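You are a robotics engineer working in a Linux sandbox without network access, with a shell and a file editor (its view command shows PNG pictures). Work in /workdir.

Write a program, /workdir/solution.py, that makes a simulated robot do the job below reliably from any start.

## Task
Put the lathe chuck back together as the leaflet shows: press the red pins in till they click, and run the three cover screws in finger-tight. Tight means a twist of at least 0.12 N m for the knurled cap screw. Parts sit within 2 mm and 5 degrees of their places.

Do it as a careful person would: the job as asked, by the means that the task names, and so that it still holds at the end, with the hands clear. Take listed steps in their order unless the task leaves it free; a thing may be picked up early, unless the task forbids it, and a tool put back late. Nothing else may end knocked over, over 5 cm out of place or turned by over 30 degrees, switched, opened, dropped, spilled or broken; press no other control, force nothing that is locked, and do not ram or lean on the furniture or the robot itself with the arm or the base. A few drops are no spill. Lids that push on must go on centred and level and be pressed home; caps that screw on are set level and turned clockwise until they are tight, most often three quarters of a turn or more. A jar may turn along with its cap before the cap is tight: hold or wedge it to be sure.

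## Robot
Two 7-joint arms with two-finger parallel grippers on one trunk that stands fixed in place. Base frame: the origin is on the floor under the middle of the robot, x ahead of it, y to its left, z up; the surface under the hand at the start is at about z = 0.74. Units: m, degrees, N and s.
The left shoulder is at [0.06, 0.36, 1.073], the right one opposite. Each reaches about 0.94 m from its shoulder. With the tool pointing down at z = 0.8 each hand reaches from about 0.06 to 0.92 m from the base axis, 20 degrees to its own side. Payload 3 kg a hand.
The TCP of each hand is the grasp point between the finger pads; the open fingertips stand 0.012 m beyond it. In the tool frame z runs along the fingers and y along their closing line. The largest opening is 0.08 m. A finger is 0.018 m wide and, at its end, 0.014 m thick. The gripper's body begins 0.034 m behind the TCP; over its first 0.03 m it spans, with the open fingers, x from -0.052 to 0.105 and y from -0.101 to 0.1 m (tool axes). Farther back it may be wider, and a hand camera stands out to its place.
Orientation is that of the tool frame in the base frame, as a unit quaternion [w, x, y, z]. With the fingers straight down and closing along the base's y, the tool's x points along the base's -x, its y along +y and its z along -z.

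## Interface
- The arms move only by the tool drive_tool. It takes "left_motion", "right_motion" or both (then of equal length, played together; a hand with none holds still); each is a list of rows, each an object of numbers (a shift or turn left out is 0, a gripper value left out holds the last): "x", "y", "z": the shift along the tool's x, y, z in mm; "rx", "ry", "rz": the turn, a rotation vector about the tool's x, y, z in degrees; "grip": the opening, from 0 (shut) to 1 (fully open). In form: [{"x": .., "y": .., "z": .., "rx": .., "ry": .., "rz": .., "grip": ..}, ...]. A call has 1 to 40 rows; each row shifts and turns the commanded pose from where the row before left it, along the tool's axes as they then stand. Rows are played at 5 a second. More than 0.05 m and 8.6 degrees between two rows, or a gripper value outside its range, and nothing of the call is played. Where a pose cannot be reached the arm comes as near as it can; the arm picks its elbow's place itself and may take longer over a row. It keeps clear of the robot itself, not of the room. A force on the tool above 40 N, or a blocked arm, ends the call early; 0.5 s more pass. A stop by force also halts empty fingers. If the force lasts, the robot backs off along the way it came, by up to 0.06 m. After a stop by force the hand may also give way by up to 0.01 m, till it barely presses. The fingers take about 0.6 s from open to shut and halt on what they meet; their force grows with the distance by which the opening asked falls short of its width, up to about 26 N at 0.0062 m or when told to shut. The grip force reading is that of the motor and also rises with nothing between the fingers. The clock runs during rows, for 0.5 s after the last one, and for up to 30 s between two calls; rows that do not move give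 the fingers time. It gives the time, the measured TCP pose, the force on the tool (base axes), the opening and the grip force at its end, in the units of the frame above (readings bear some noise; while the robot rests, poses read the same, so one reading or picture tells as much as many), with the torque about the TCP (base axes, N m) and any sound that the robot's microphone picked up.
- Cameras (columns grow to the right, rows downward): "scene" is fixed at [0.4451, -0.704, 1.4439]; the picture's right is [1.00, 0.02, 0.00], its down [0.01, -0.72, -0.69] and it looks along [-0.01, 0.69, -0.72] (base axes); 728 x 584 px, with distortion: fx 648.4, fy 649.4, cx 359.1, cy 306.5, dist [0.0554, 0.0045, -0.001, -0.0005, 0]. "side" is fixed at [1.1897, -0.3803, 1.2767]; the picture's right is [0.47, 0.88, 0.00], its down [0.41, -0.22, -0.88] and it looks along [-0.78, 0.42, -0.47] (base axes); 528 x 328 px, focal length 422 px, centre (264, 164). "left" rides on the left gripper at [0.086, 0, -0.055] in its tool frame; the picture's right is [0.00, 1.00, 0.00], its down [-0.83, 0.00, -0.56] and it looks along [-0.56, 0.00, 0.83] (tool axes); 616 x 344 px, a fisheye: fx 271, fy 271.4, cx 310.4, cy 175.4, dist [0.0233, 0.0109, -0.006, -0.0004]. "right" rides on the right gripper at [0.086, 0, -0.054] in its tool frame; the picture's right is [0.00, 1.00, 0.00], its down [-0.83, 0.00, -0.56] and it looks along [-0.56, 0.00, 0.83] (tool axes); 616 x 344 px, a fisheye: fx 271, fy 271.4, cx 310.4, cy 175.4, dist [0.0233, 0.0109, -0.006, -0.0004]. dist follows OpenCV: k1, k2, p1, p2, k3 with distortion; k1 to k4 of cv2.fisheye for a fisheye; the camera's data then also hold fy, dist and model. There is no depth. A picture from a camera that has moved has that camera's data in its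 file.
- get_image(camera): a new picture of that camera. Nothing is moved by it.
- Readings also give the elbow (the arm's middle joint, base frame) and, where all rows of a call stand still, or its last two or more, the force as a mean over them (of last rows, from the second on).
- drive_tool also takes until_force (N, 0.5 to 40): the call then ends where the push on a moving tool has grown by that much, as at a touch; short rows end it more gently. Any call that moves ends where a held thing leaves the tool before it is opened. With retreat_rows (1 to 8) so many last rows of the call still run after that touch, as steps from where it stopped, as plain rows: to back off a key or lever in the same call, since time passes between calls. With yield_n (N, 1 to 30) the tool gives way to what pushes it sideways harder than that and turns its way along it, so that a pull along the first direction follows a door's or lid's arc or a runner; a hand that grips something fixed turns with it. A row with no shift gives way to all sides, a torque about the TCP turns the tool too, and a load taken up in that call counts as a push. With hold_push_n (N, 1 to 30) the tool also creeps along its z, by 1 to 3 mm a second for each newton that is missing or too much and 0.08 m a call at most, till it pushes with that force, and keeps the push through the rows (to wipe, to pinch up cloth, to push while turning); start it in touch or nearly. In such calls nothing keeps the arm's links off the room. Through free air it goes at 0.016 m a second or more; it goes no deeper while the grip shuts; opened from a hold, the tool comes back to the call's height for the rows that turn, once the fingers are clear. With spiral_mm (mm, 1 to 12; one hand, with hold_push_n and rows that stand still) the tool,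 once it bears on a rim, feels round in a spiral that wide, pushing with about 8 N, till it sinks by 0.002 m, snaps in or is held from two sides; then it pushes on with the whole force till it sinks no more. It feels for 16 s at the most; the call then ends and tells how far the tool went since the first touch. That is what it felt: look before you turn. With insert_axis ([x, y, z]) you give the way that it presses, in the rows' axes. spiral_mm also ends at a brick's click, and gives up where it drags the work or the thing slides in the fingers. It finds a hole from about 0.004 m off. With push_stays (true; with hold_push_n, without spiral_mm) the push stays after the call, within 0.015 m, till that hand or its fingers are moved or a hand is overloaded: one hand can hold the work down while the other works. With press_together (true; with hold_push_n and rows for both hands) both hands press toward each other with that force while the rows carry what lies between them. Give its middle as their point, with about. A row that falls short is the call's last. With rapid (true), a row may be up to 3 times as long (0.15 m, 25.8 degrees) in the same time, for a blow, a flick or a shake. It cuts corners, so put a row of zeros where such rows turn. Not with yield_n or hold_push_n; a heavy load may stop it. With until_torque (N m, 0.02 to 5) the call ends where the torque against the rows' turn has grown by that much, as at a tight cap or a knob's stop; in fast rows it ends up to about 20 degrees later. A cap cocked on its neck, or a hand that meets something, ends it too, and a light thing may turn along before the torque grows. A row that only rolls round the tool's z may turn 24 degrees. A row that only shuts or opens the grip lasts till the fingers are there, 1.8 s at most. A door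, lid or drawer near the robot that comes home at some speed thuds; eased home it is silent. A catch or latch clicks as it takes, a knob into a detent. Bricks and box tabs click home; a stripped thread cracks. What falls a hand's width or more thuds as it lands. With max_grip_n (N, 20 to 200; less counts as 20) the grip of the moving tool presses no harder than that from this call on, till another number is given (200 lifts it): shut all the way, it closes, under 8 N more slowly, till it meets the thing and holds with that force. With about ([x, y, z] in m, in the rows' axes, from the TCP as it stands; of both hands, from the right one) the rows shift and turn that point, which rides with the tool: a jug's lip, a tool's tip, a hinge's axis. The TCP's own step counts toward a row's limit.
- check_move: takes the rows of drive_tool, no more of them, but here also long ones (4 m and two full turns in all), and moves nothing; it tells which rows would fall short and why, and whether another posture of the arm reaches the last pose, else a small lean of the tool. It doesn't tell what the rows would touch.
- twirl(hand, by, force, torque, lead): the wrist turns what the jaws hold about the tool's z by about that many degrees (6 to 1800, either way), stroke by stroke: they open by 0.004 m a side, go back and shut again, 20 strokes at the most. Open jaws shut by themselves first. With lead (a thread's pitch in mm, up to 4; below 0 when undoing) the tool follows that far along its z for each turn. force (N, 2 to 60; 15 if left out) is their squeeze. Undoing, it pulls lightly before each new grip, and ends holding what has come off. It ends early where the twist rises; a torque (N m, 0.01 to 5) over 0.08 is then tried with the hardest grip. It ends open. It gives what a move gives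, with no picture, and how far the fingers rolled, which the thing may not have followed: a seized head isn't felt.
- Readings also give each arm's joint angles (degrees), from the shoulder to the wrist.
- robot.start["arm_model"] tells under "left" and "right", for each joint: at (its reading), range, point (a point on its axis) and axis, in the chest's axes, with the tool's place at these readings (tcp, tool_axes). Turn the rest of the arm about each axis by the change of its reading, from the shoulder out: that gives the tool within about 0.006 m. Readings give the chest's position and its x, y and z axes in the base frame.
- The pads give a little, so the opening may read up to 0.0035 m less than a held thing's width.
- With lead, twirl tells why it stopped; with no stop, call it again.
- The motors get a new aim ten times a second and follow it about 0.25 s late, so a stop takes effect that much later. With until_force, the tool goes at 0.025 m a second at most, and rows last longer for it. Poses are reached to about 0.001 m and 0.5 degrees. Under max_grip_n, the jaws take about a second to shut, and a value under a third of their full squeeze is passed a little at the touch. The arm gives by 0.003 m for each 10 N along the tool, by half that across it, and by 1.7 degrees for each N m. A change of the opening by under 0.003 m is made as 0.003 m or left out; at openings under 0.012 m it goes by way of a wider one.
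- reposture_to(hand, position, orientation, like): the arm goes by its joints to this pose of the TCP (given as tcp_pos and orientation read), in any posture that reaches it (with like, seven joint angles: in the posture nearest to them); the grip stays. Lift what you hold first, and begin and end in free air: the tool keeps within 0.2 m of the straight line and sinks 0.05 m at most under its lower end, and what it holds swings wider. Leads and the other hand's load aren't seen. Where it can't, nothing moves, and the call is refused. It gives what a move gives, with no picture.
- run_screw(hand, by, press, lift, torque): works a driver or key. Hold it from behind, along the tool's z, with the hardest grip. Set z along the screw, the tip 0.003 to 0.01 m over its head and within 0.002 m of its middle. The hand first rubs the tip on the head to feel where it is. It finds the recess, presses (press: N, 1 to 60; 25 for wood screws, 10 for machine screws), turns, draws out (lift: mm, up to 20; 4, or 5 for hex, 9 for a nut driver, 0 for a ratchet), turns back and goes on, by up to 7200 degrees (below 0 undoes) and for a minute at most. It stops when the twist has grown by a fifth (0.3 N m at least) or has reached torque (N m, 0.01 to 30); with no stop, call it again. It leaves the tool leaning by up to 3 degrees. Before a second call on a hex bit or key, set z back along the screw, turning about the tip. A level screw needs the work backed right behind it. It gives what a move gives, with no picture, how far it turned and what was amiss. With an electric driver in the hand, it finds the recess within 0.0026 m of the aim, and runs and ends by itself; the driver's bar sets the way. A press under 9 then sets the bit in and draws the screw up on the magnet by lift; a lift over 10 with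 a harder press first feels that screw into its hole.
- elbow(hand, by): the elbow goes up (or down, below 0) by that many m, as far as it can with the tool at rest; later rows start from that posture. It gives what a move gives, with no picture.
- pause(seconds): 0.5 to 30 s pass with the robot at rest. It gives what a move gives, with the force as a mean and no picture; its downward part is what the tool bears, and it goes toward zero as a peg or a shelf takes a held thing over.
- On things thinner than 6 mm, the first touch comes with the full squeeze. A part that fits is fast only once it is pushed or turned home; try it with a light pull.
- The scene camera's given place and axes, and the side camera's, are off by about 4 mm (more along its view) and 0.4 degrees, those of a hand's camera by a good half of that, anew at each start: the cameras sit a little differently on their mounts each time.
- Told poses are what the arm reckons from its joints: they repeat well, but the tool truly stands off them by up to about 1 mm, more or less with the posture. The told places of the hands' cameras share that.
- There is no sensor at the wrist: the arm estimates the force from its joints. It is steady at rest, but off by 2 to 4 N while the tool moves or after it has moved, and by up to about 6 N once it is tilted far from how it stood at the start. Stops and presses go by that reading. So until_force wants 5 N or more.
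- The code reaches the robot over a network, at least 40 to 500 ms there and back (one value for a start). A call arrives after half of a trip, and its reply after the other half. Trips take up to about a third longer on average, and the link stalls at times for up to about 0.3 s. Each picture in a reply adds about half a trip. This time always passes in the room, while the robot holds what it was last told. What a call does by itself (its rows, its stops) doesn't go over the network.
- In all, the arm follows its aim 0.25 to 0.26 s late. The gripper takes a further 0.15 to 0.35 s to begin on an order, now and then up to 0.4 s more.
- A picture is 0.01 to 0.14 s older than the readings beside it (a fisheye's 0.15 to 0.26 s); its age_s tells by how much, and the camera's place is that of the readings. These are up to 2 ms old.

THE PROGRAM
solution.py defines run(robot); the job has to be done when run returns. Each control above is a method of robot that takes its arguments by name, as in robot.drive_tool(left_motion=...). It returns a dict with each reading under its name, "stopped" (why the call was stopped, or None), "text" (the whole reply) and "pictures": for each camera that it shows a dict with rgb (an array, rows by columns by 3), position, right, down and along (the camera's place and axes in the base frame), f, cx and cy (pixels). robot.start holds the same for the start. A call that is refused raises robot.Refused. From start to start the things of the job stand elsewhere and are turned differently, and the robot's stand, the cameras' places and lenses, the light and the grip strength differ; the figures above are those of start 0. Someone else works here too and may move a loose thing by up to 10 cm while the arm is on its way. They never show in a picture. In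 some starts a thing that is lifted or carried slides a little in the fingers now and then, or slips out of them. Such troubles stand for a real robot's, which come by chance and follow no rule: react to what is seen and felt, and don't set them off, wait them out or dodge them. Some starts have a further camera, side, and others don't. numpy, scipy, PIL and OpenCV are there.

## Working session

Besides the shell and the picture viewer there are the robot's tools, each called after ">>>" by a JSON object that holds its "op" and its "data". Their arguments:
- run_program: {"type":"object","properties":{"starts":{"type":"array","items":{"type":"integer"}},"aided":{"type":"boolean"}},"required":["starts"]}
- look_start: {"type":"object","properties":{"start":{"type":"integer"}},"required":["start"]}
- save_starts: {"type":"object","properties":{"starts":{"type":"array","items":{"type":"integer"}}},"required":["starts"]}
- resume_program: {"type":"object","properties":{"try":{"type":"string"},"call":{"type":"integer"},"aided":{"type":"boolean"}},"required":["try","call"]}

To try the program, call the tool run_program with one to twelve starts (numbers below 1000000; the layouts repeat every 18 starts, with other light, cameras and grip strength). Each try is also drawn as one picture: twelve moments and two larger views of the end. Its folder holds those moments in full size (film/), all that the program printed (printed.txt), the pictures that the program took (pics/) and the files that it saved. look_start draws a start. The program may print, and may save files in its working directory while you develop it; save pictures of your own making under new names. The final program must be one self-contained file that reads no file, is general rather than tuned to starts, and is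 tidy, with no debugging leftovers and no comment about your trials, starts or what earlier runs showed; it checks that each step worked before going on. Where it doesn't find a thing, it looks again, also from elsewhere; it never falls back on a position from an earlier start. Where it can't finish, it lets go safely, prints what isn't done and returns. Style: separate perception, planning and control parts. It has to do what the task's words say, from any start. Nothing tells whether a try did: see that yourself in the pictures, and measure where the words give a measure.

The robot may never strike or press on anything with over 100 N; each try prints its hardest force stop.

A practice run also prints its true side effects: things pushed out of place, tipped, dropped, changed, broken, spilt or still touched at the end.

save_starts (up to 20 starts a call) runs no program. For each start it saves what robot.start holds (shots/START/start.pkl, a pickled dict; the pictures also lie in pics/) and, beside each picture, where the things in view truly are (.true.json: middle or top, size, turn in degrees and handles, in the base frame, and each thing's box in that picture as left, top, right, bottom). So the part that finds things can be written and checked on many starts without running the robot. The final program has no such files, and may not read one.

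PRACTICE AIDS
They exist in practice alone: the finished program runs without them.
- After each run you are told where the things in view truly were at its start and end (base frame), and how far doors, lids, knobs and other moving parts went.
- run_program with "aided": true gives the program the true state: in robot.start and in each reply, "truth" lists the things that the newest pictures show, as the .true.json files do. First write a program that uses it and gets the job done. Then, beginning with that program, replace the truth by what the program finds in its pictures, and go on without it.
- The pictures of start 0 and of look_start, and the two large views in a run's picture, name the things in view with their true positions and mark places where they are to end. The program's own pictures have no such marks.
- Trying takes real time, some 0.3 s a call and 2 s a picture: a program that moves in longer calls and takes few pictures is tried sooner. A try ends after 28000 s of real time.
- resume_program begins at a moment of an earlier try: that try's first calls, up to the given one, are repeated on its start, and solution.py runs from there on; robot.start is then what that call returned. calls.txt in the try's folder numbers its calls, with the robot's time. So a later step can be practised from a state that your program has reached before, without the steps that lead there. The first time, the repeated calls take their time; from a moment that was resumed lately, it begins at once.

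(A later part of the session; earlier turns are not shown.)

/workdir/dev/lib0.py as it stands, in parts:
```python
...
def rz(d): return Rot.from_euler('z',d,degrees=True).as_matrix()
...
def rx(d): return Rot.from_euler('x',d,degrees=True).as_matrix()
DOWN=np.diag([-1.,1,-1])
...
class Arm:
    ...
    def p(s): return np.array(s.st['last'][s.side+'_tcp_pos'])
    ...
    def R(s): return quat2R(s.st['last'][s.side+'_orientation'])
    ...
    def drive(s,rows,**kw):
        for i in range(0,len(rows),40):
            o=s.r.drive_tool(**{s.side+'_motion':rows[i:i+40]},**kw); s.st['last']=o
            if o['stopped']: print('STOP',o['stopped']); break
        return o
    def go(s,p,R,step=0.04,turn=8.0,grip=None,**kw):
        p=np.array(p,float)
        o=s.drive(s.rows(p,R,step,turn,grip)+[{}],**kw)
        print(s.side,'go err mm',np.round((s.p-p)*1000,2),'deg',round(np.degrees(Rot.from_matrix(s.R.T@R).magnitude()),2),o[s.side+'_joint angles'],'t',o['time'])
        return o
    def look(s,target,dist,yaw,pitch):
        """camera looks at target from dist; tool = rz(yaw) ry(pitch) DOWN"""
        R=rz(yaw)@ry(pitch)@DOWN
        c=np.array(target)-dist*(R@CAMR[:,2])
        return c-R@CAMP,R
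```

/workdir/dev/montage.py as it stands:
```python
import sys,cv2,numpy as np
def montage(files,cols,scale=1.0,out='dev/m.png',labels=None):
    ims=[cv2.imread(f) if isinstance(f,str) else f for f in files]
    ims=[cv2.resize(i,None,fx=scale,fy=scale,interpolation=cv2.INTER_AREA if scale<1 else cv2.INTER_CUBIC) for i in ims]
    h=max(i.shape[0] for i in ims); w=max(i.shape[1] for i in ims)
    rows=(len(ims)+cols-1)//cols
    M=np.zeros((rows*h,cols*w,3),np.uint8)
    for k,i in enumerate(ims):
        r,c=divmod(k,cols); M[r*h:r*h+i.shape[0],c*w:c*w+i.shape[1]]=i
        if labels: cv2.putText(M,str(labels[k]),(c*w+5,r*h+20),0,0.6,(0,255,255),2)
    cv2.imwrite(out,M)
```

View /workdir/dev/m1.png

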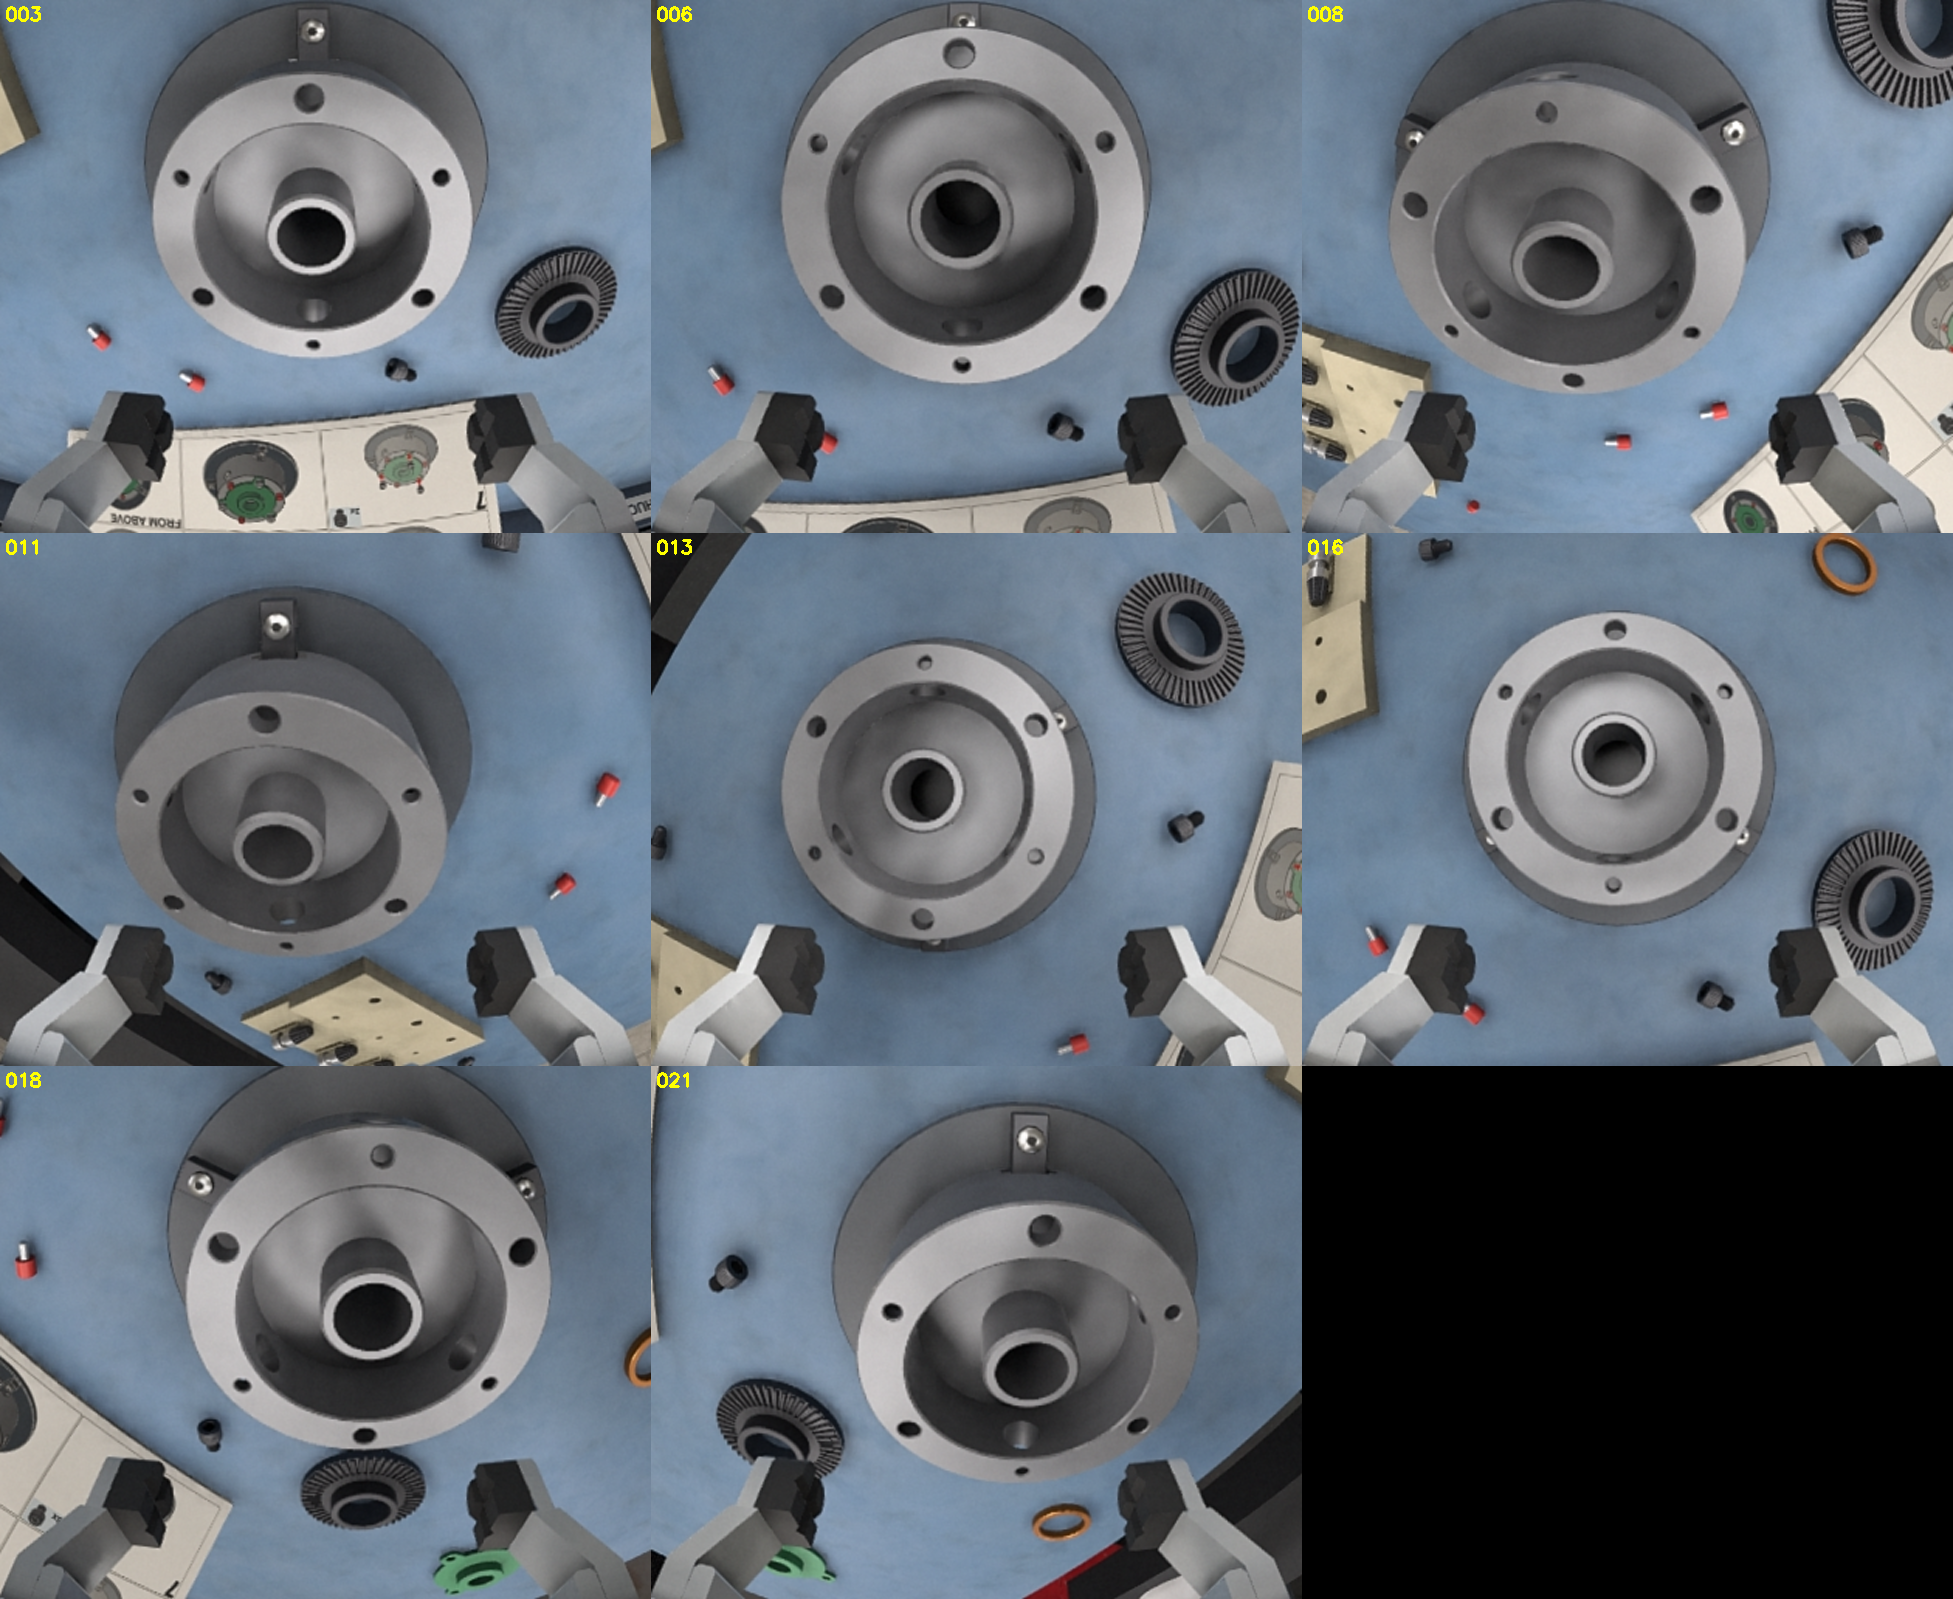

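View /workdir/dev/m2.png

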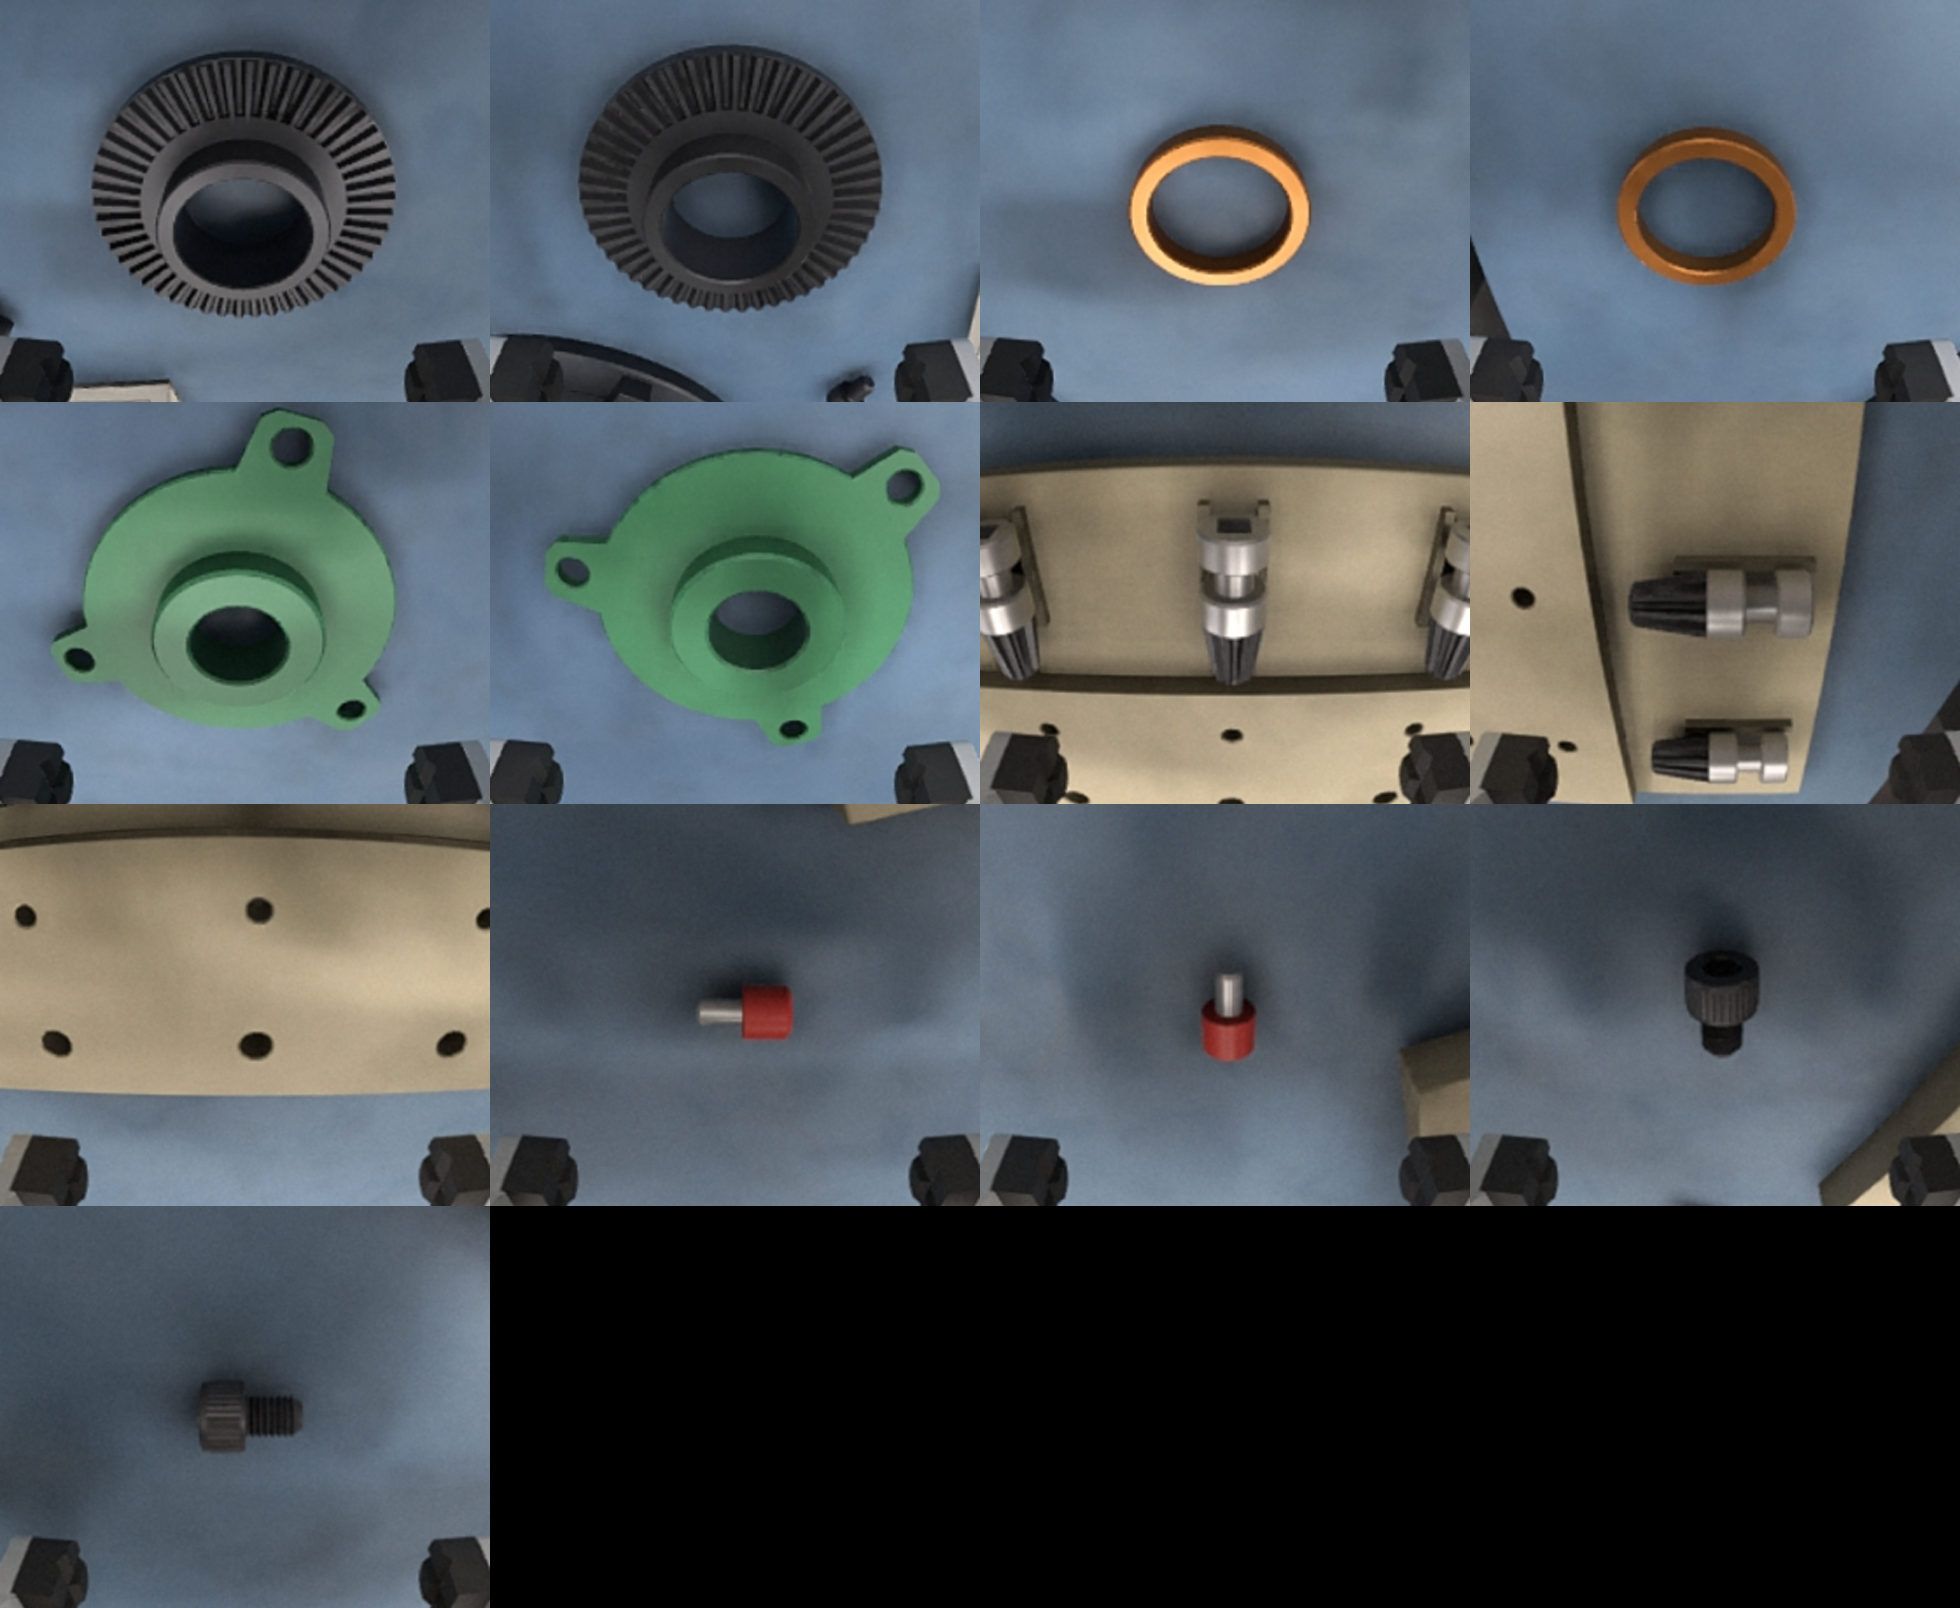

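```bash
cd /workdir; cat > dev/cam0.py <<'E'
import numpy as np, cv2, json
from scipy.spatial.transform import Rotation as Rot
class Cam:
    def __init__(s,d,rgb=None):
        s.p=np.array(d['position'],float); R=np.array([d['right'],d['down'],d['along']],float).T
        u,_,vt=np.linalg.svd(R); s.R=u@vt
        s.fx=d['f']; s.fy=d.get('fy',d['f']); s.cx=d['cx']; s.cy=d['cy']; s.k=np.array(d.get('dist',[0]*5),float); s.model=d.get('model','pin'); s.rgb=rgb if rgb is not None else d.get('rgb')
    def moved(s,dp,dr):
        import copy; c=copy.copy(s); c.p=s.p+s.R@dp; c.R=s.R@Rot.from_rotvec(dr).as_matrix(); return c
    def proj(s,P):
        Q=(np.asarray(P,float)-s.p)@s.R; x,y,z=Q[...,0],Q[...,1],Q[...,2]
        if s.model=='fisheye':
            r=np.hypot(x,y)+1e-12; t=np.arctan2(r,z); t2=t*t; k=s.k
            g=t*(1+t2*(k[0]+t2*(k[1]+t2*(k[2]+t2*k[3]))))/r; a,b=x*g,y*g
        else:
            a,b=x/z,y/z; r2=a*a+b*b; k=s.k; g=1+r2*(k[0]+r2*(k[1]+r2*k[4]))
            a,b=a*g+2*k[2]*a*b+k[3]*(r2+2*a*a), b*g+k[2]*(r2+2*b*b)+2*k[3]*a*b
        return np.stack([s.fx*a+s.cx,s.fy*b+s.cy],-1)
    def ray(s,uv):
        uv=np.asarray(uv,float); a=(uv[...,0]-s.cx)/s.fx; b=(uv[...,1]-s.cy)/s.fy; k=s.k
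        td=np.hypot(a,b)+1e-12; t=td.copy()
        for _ in range(8):
            t2=t*t; t=td/(1+t2*(k[0]+t2*(k[1]+t2*(k[2]+t2*k[3]))))
        d=np.stack([a/td*np.sin(t),b/td*np.sin(t),np.cos(t)],-1)
        return d@s.R.T
    def onz(s,uv,z):
        d=s.ray(uv); return s.p+d*((z-s.p[2])/d[...,2])[...,None]
    def plane(s,o,ex,ey,half,res):
        n=int(round(2*half/res)); g=(np.arange(n)-(n-1)/2)*res
        P=np.asarray(o)+g[None,:,None]*np.asarray(ex)+g[:,None,None]*np.asarray(ey)
        uv=s.proj(P).astype(np.float32); return cv2.remap(s.rgb,uv[...,0],uv[...,1],cv2.INTER_CUBIC)
def load(f):
    return Cam(json.load(open(f[:-4]+'.json')),cv2.imread(f)[...,::-1].copy())
E
cat > dev/ba1.py <<'E'
import sys,glob; sys.path.insert(0,'dev')
from cam0 import *; from montage import *
from scipy.optimize import least_squares
from scipy.ndimage import map_coordinates,gaussian_filter
f=sorted(glob.glob('runs/003_start0/pics/*left.png'))[1:9]; C=[load(x) for x in f]
# clicked holes in montage coords (scale 1.55, x offset 100)
pts={0:[(313,344),(423,297),(441,177),(309,98),(181,177),(203,297)],1:[(962,365),(1093,297),(1105,141),(959,53),(818,143),(832,297)],
 2:[(1692,332),(1707,199),(1546,112),(1415,205),(1451,330),(1573,380)],5:[(1613,885),(1726,819),(1725,691),(1615,629),(1505,692),(1501,818)],
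 4:[(1035,856),(1036,725),(924,662),(816,726),(815,853),(923,918)],3:[(411,795),(264,718),(141,796),(174,903),(286,945),(396,906)],
 6:[(242,1385),(364,1436),(489,1384),(522,1251),(382,1156),(223,1247)],7:[(892,1311),(908,1429),(1021,1471),(1138,1425),(1173,1312),(1045,1229)]}
U={k:np.array([((x+.5-(k%3)*651)/1.55-.5+100,(y+.5-(k//3)*533)/1.55-.5) for x,y in v]) for k,v in pts.items()}
for k in U: print(k,np.round(C[k].onz(U[k],0.81)[:,:2],3).tolist())
def model(x):
    a=x[3]+np.arange(6)*np.pi/3; r=np.array([x[4],x[5]]*3)
    return np.stack([x[0]+r*np.cos(a),x[1]+r*np.sin(a),np.full(6,x[2])],-1)
def res(x):
    P=model(x); o=[]
    for k in U:
        c=C[k].moved(x[6:9],x[9:12]); uv=c.proj(P); d=np.linalg.norm(uv[:,None]-U[k][None],axis=2).argmin(1); o.append((uv-U[k][d]).ravel())
    return np.concatenate(o+[x[6:9]/0.003*0.5,x[9:12]/0.005*0.5])
r=least_squares(res,[0.54,0.105,0.81,0,0.06,0.06,0,0,0,0,0,0],x_scale=0.001)
print(np.round(r.x,4),np.std(r.fun)); print(np.round(r.fun[:-6].reshape(-1,6,2).mean(1),2))
np.save('dev/ba1.npy',r.x)
x=r.x
montage([c.moved(x[6:9],x[9:12]).plane(x[:3],[0,-1,0],[-1,0,0],0.08,0.00025)[...,::-1] for c in [C[1],C[5],C[4]]],3,1,'dev/m1.png')
E
python3 dev/ba1.py
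```

```text
0 [[0.582, 0.098], [0.552, 0.15], [0.492, 0.15], [0.462, 0.098], [0.491, 0.046], [0.552, 0.046]]
1 [[0.582, 0.098], [0.552, 0.15], [0.492, 0.15], [0.462, 0.098], [0.492, 0.046], [0.552, 0.046]]
2 [[0.58, 0.098], [0.55, 0.15], [0.489, 0.15], [0.459, 0.098], [0.489, 0.045], [0.549, 0.045]]
5 [[0.583, 0.098], [0.552, 0.15], [0.493, 0.151], [0.462, 0.099], [0.493, 0.047], [0.552, 0.046]]
4 [[0.579, 0.097], [0.55, 0.149], [0.49, 0.149], [0.459, 0.098], [0.49, 0.045], [0.549, 0.046]]
3 [[0.577, 0.099], [0.547, 0.152], [0.487, 0.152], [0.456, 0.099], [0.486, 0.047], [0.547, 0.047]]
6 [[0.583, 0.102], [0.554, 0.155], [0.493, 0.155], [0.462, 0.102], [0.493, 0.049], [0.553, 0.049]]
7 [[0.581, 0.104], [0.551, 0.157], [0.491, 0.157], [0.46, 0.104], [0.49, 0.051], [0.551, 0.051]]
[ 5.201e-01  1.006e-01  8.091e-01 -5.000e-04  6.000e-02  6.000e-02
  2.000e-03 -2.100e-03  7.000e-04  1.900e-03  1.200e-03 -2.200e-03] 0.37803503337220984
[[ 0.4   0.38]
 [ 0.23  0.21]
 [-0.39  0.07]
 [-0.11  0.16]
 [-0.09 -0.24]
 [-0.09 -0.22]
 [-0.36 -0.41]
 [ 0.43  0.02]]
```

View /workdir/dev/m1.png

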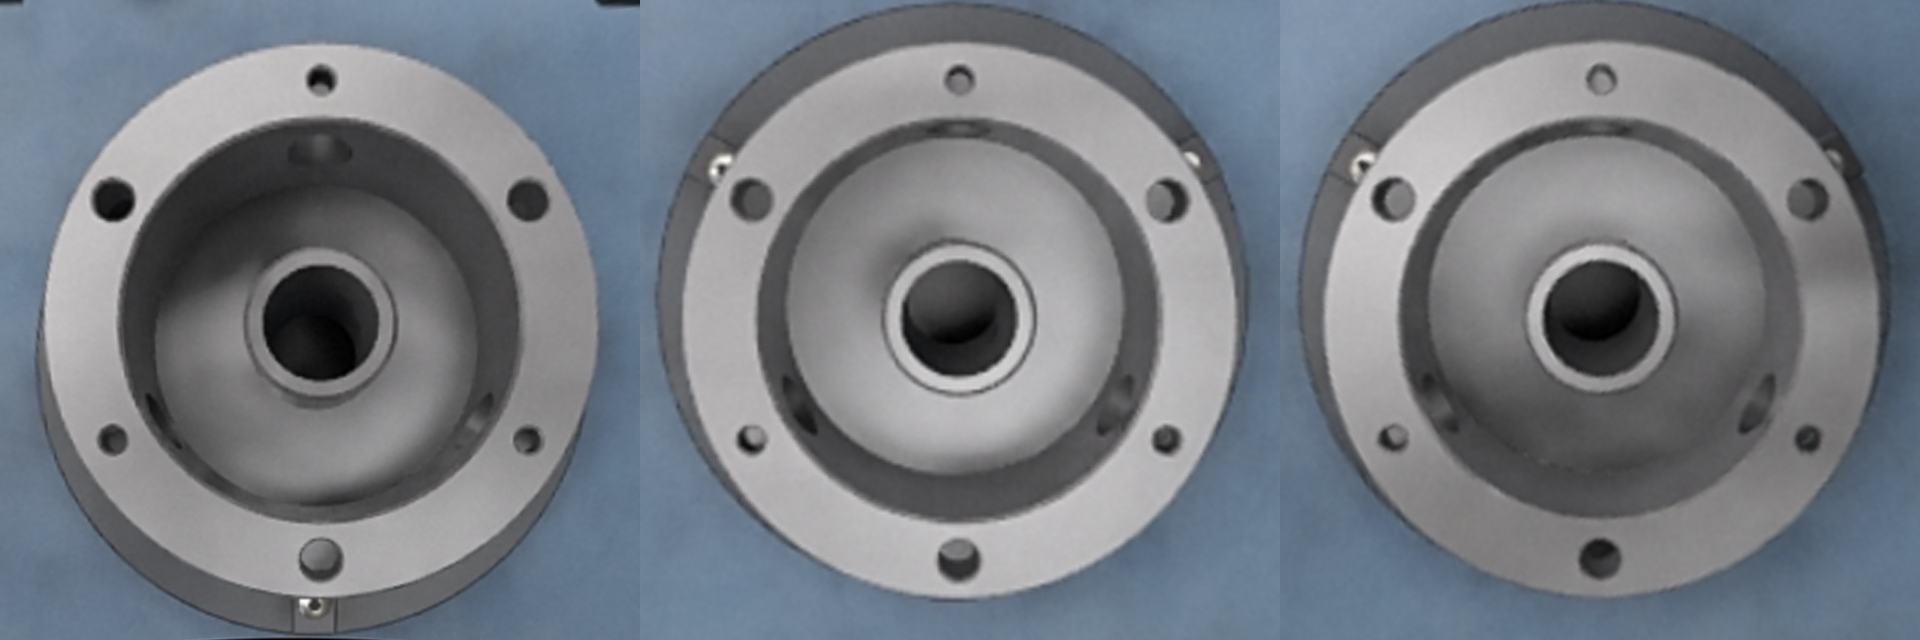

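```bash
cd /workdir; cat > dev/e3.py <<'E'
def run(robot):
    st={'last':robot.start}; L=Arm(robot,'left',st); Rr=Arm(robot,'right',st)
    def snap(a):
        o=robot.get_image(camera=a.side); return o
    L.go([0.5,0.3,1.10],DOWN)
    # right hand points to +y, horizontal, camera below/behind
    T=np.array([0.47,0.0,1.0])
    Rh=rx(90)@rz(90)@DOWN
    print(Rh)
    Rr.go(T+[0,-0.1,0],Rh); Rr.go(T,Rh); print('POSE',Rr.p.tolist(),Rr.R.tolist())
    for yaw,pitch,d in [(-90,0,0.125),(-60,0,0.125),(-120,0,0.125),(-90,-20,0.11),(-90,25,0.14)]:
        p,R=L.look(T,d,yaw,pitch); L.go(p+[0,0.05,0.05],R); L.go(p,R); snap(L); L.go(p+[0,0.05,0.05],R)
    Rh=rx(90)@DOWN
    Rr.go(T,Rh,grip=1.0); print('POSE',Rr.p.tolist(),Rr.R.tolist())
    for yaw,pitch,d,g in [(-90,0,0.135,1.0),(-90,-34,0.13,1.0),(-90,-34,0.13,0.0)]:
        Rr.drive([{'grip':g}]*5)
        p,R=L.look(T+[0,0,0.0],d,yaw,pitch); L.go(p+[0,0.08,0.08],R); L.go(p+[0,0.02,0.01],R); snap(L); snap(Rr); L.go(p+[0,0.08,0.08],R)
    robot.get_image(camera='side'); robot.get_image(camera='scene')
    Rr.go([0.45,-0.3,1.05],DOWN)
    C=np.array([0.520,0.1006,0.79])
    for a in (-120,):
        u=np.array([np.cos(np.radians(-a)),np.sin(np.radians(-a)),0])
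        for pitch in (-20,-5):
            p,R=L.look(C+0.069*u,0.15,-a+180,pitch); L.go(p+[0,0,0.1],R); L.go(p,R); snap(L)
E
cat dev/lib0.py dev/e3.py > solution.py
```

```text
(no output)
```

>>> {"op": "run_program", "data": {"starts": [0]}}

```text
start 0: the program ran to its end; ended at 69 s after 51 calls; force stops 0; side effects: none; picture: runs/004_start0/film.png
truly, at the start (base frame, m): scroll gear middle [0.609, 0.278, 0.752], turned 50.0 degrees; thrust ring middle [0.364, 0.267, 0.744], turned 50.0 degrees; back cover middle [0.561, 0.497, 0.75], turned -104.0 degrees; pinion middle [0.37, -0.135, 0.761], turned -77.0 degrees; pinion middle [0.384, -0.198, 0.761], turned -77.0 degrees; pinion middle [0.399, -0.262, 0.761], turned -77.0 degrees; retaining pin middle [0.571, -0.294, 0.746], turned -95.0 degrees; knurled cap screw middle [0.669, 0.166, 0.748], turned 59.0 degrees; retaining pin middle [0.684, -0.002, 0.746], turned -132.0 degrees; knurled cap screw middle [0.357, -0.034, 0.748], turned 94.0 degrees; retaining pin middle [0.64, -0.072, 0.746], turned -151.0 degrees; knurled cap screw middle [0.487, -0.352, 0.748], turned 40.0 degrees; parts block middle [0.427, -0.188, 0.749], turned -77.0 degrees; leaflet middle [0.845, 0.052, 0.873], turned -80.0 degrees
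truly, at the end (base frame, m): scroll gear middle [0.609, 0.278, 0.752], turned 50.0 degrees; thrust ring middle [0.364, 0.267, 0.744], turned 50.0 degrees; back cover middle [0.561, 0.497, 0.75], turned -104.0 degrees; pinion middle [0.37, -0.135, 0.761], turned -77.0 degrees; pinion middle [0.384, -0.198, 0.761], turned -77.0 degrees; pinion middle [0.399, -0.262, 0.761], turned -77.0 degrees; retaining pin middle [0.571, -0.294, 0.746], turned -95.0 degrees; knurled cap screw middle [0.669, 0.166, 0.748], turned 59.0 degrees; retaining pin middle [0.684, -0.002, 0.746], turned -132.0 degrees; knurled cap screw middle [0.357, -0.034, 0.748], turned 94.0 degrees; retaining pin middle [0.64, -0.072, 0.746], turned -151.0 degrees; knurled cap screw middle [0.487, -0.352, 0.748], turned 40.0 degrees; parts block middle [0.427, -0.188, 0.749], turned -77.0 degrees; leaflet middle [0.845, 0.052, 0.873], turned -80.0 degrees
r mm [-0.67 -0.06  0.02] deg 0.28 [26.4, -4.6, 11.1, 119.7, 1.1, 64.8, -22.8] t 18.0
left go err mm [0.28 0.44 0.12] deg 0.27 [29.0, -6.8, 9.4, 122.2, 1.2, 64.2, -82.3] t 20.6
left go err mm [-0.12  0.04 -0.08] deg 0.16 [30.9, 1.4, 12.1, 120.3, -0.4, 58.2, -76.8] t 21.9
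left go err mm [0.18 0.24 0.42] deg 0.38 [28.6, -6.5, 9.8, 121.7, 1.5, 64.9, -82.4] t 23.5
left go err mm [-0.4  -0.05 -0.44] deg 0.3 [27.0, -10.9, 6.6, 131.0, 22.9, 50.8, -69.5] t 25.4
left go err mm [ 0.7  -0.65  0.36] deg 0.26 [29.3, -2.5, 9.6, 129.8, 24.1, 42.2, -67.5] t 26.8
left go err mm [-0.7   0.45  0.06] deg 0.12 [26.8, -11.0, 6.7, 131.1, 23.3, 50.9, -69.9] t 28.5
left go err mm [ 0.7  -0.27  0.26] deg 0.58 [30.3, 7.5, 16.9, 103.3, -19.1, 88.3, -38.7] t 30.6
left go err mm [-1.    0.43 -1.14] deg 0.6 [33.1, 16.8, 18.3, 98.3, -20.2, 86.9, -33.6] t 31.9
left go err mm [0.6  0.33 0.16] deg 0.28 [29.9, 7.7, 17.2, 103.1, -18.7, 88.6, -39.1] t 33.5
right go err mm [-0.4 -0.1  0.3] deg 0.0 [125.0, -58.5, -95.8, 138.8, 82.6, 29.2, -67.3] t 36.9
POSE [0.4696, -0.0001, 1.0003] [[-1.0000000000000002, 0.0, 0.0], [0.0, 0.0, 1.0000000000000002], [0.0, 1.0000000000000002, 0.0]]
left go err mm [-0.3   0.63  0.45] deg 0.41 [24.0, -10.6, 10.6, 120.5, 1.7, 69.6, -56.2] t 40.2
left go err mm [-0.1  -1.27 -0.05] deg 0.27 [26.3, -1.0, 14.2, 120.3, 0.5, 60.9, -49.7] t 41.8
left go err mm [-0.9   0.83  0.55] deg 0.11 [23.6, -10.5, 10.9, 120.3, 2.1, 70.1, -56.4] t 43.8
left go err mm [ 0.6   0.18 -0.38] deg 0.38 [29.4, -19.9, -5.2, 136.7, 37.0, 53.5, -85.5] t 47.4
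left go err mm [-0.9  -0.42 -0.48] deg 0.48 [33.9, -10.1, -1.5, 137.4, 44.1, 42.4, -88.7] t 48.9
left go err mm [-0.1   0.18  0.32] deg 0.24 [29.2, -19.8, -5.0, 136.4, 36.5, 54.1, -85.1] t 51.1
left go err mm [-0.2   0.38  0.22] deg 0.33 [29.4, -19.9, -5.3, 136.6, 37.1, 54.0, -85.6] t 54.6
left go err mm [ 1.6  -0.82 -1.08] deg 0.13 [33.7, -9.8, -1.4, 137.2, 44.2, 42.1, -88.5] t 56.1
left go err mm [-1.    0.38  0.92] deg 0.61 [29.2, -20.2, -4.8, 136.8, 36.5, 53.6, -85.2] t 58.1
right go err mm [-0.3 -0.2  0. ] deg 0.28 [35.7, -28.2, -25.6, 147.6, -13.8, 59.1, 20.2] t 62.0
left go err mm [-0.9  -0.87 -0.44] deg 0.23 [22.4, -10.1, 1.3, 154.0, 32.5, 22.9, -64.9] t 63.9
left go err mm [ 0.1   0.73 -0.04] deg 0.28 [26.0, 7.7, 2.5, 150.0, 62.0, 11.2, -91.9] t 65.4
left go err mm [ 0.48  0.56 -0.13] deg 0.24 [28.0, -5.8, -3.8, 144.9, 4.3, 36.8, -39.0] t 67.3
left go err mm [-0.72 -0.24  0.17] deg 0.13 [27.8, 8.4, -2.7, 146.7, 9.1, 21.2, -43.1] t 68.8
```

```bash
cd /workdir; grep POSE runs/004_start0/printed.txt; python3 -c "
import sys,glob; sys.path.insert(0,'dev')
from montage import *
f=sorted(glob.glob('runs/004_start0/pics/*left.png'))[1:]
g=sorted(glob.glob('runs/004_start0/pics/*right.png'))[1:]
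print(f,g)
montage([cv2.imread(x)[30:330,130:490] for x in f[:9]+g[-2:]+f[-1:]],4,1.36,'dev/m1.png',[x[-12:-9] for x in f]+['']*3)
"
```

```text
POSE [0.4693, 0.0, 0.9994] [[0.0, -1.0, 0.0], [0.0, 0.0, 1.0], [-1.0, 0.0, 0.0]]
POSE [0.4696, -0.0001, 1.0003] [[-1.0000000000000002, 0.0, 0.0], [0.0, 0.0, 1.0000000000000002], [0.0, 1.0000000000000002, 0.0]]
['runs/004_start0/pics/008_left.png', 'runs/004_start0/pics/012_left.png', 'runs/004_start0/pics/017_left.png', 'runs/004_start0/pics/022_left.png', 'runs/004_start0/pics/027_left.png', 'runs/004_start0/pics/035_left.png', 'runs/004_start0/pics/043_left.png', 'runs/004_start0/pics/050_left.png', 'runs/004_start0/pics/059_left.png', 'runs/004_start0/pics/062_left.png'] ['runs/004_start0/pics/036_right.png', 'runs/004_start0/pics/044_right.png', 'runs/004_start0/pics/051_right.png']
```

View /workdir/dev/m1.png

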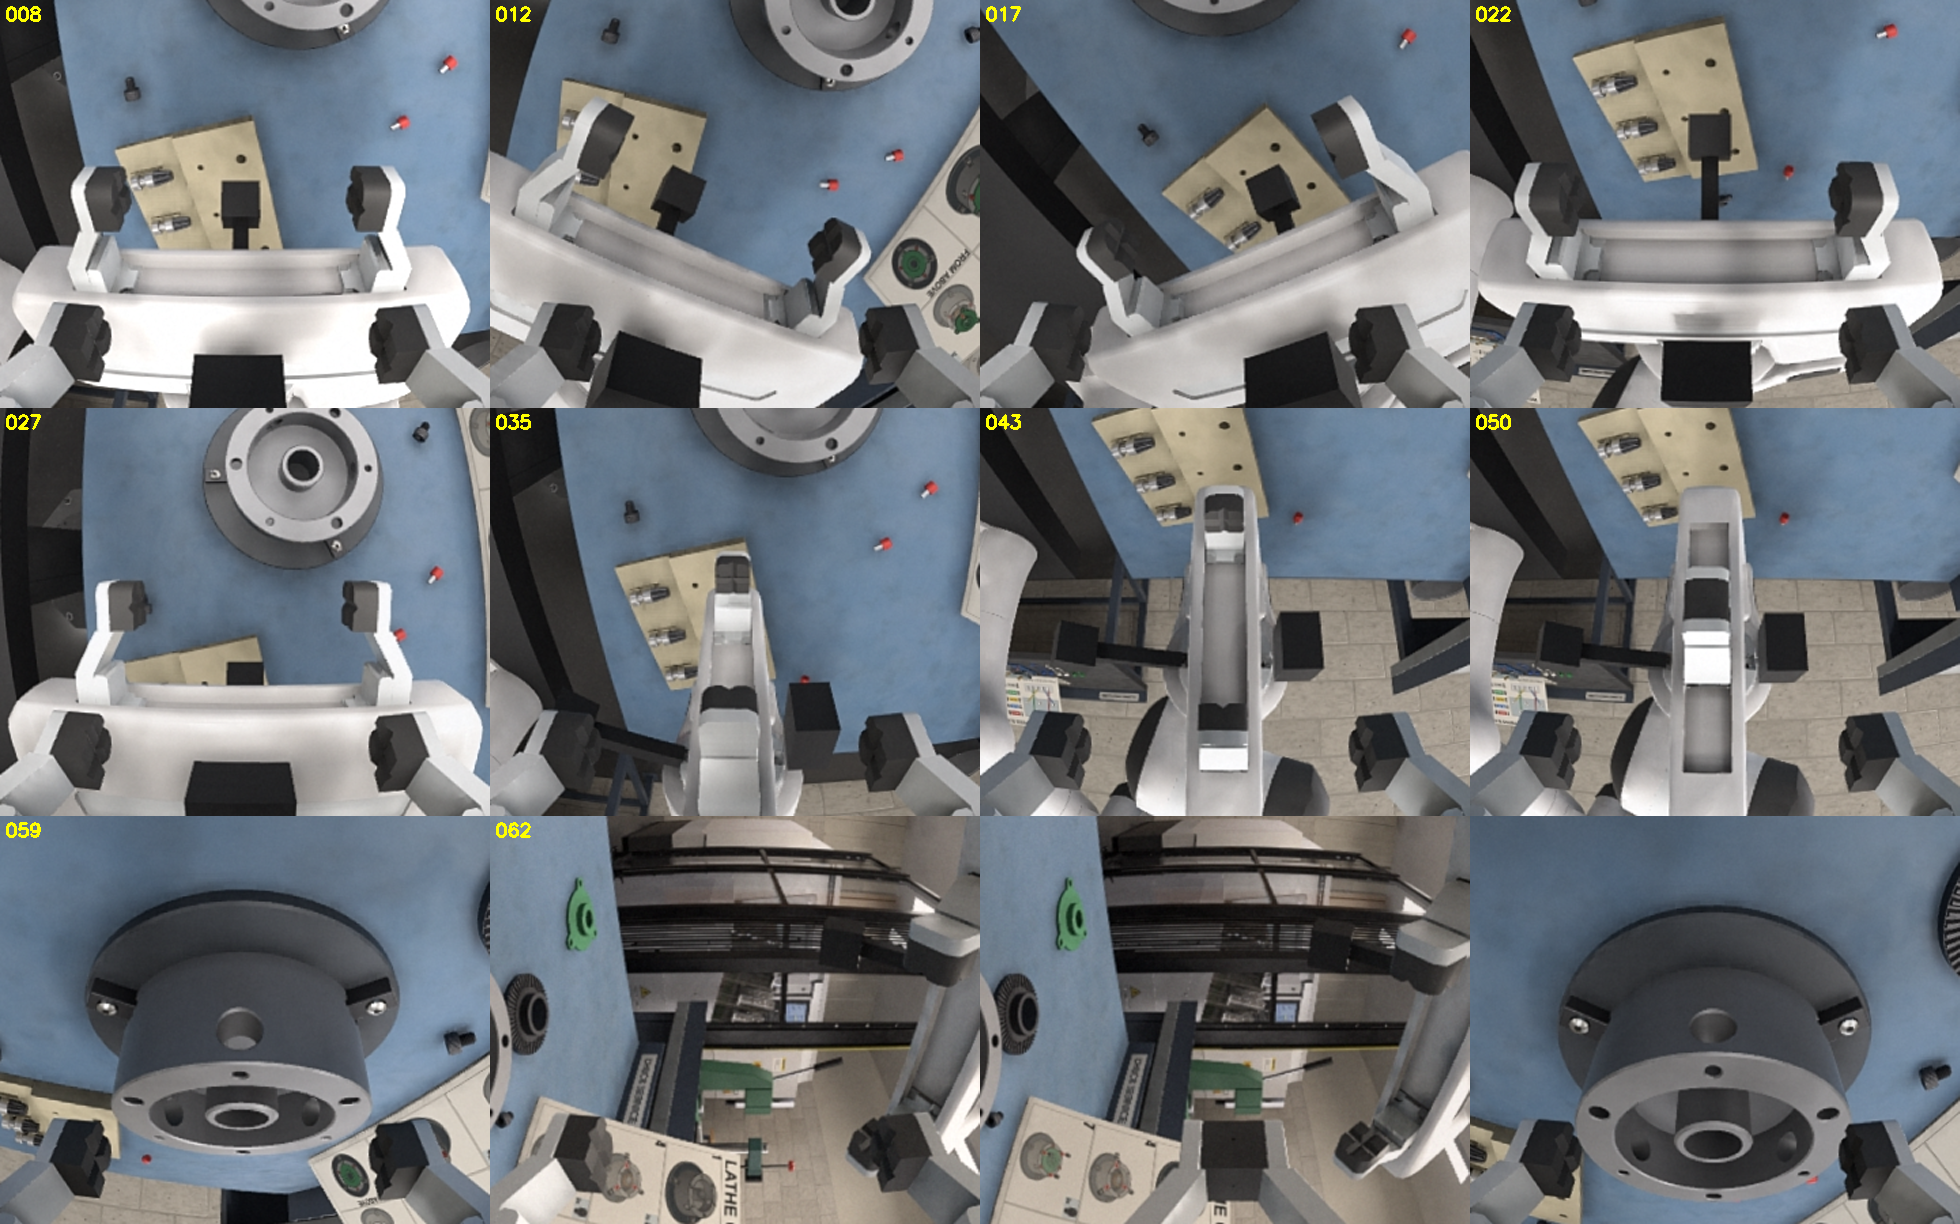

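```bash
cd /workdir; cat > dev/me1.py <<'E'
import sys,glob; sys.path.insert(0,'dev')
from cam0 import *; from montage import *
x=np.load('dev/ba1.npy')
def grid(im,half,res,step=0.005):
    im=np.ascontiguousarray(im[...,::-1]); n=im.shape[0]; o=im.copy()
    for k in range(-int(half/step),int(half/step)+1):
        c=int(round((n-1)/2+k*step/res)); col=(0,0,255) if k==0 else (0,255,255)
        cv2.line(o,(c,0),(c,n),col,1); cv2.line(o,(0,c),(n,c),col,1)
    return cv2.addWeighted(im,0.75,o,0.25,0)
def br(im,g=0.6): return (255*(im/255.)**g).astype(np.uint8)
Lc=lambda n:load(f'runs/004_start0/pics/{n}_left.png').moved(x[6:9],x[9:12])
out=[]
T=np.array([0.4693,0,0.9994])
out.append(grid(br(Lc('027').plane(T+[-0.045,-0.01,0.009],[1,0,0],[0,-1,0],0.03,0.0001)),0.03,0.0001))
T=np.array([0.4696,0,1.0003])
out.append(grid(br(Lc('035').plane(T+[0,0,-0.04],[1,0,0],[0,-1,0],0.03,0.0001)),0.03,0.0001))
u=np.array([np.cos(np.radians(120)),np.sin(np.radians(120)),0]); v=np.array([-u[1],u[0],0])
for n in ('059','062'):
    out.append(grid(br(Lc(n).plane(x[:3]+0.068*u+[0,0,-0.02],v,[0,0,-1],0.03,0.0001)),0.03,0.0001))
out.append(grid(br(Lc('059').plane(x[:3]+[0,0,-0.03]+0.0*u,v,[0,0,-1],0.12,0.0004)),0.12,0.0004,0.01))
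c=load('runs/003_start0/pics/061_right.png')
Rc=lambda n:load(f'runs/003_start0/pics/{n}_right.png')
a=np.radians(13); ex=np.array([np.cos(a),np.sin(a),0]); ey=np.array([np.sin(a),-np.cos(a),0])
out.append(grid(br(Rc('052').plane([0.384,-0.198,0.761],ex,ey,0.03,0.0001)),0.03,0.0001))
montage(out,3,1,'dev/m1.png')
E
python3 dev/me1.py
```

```text
(no output)
```

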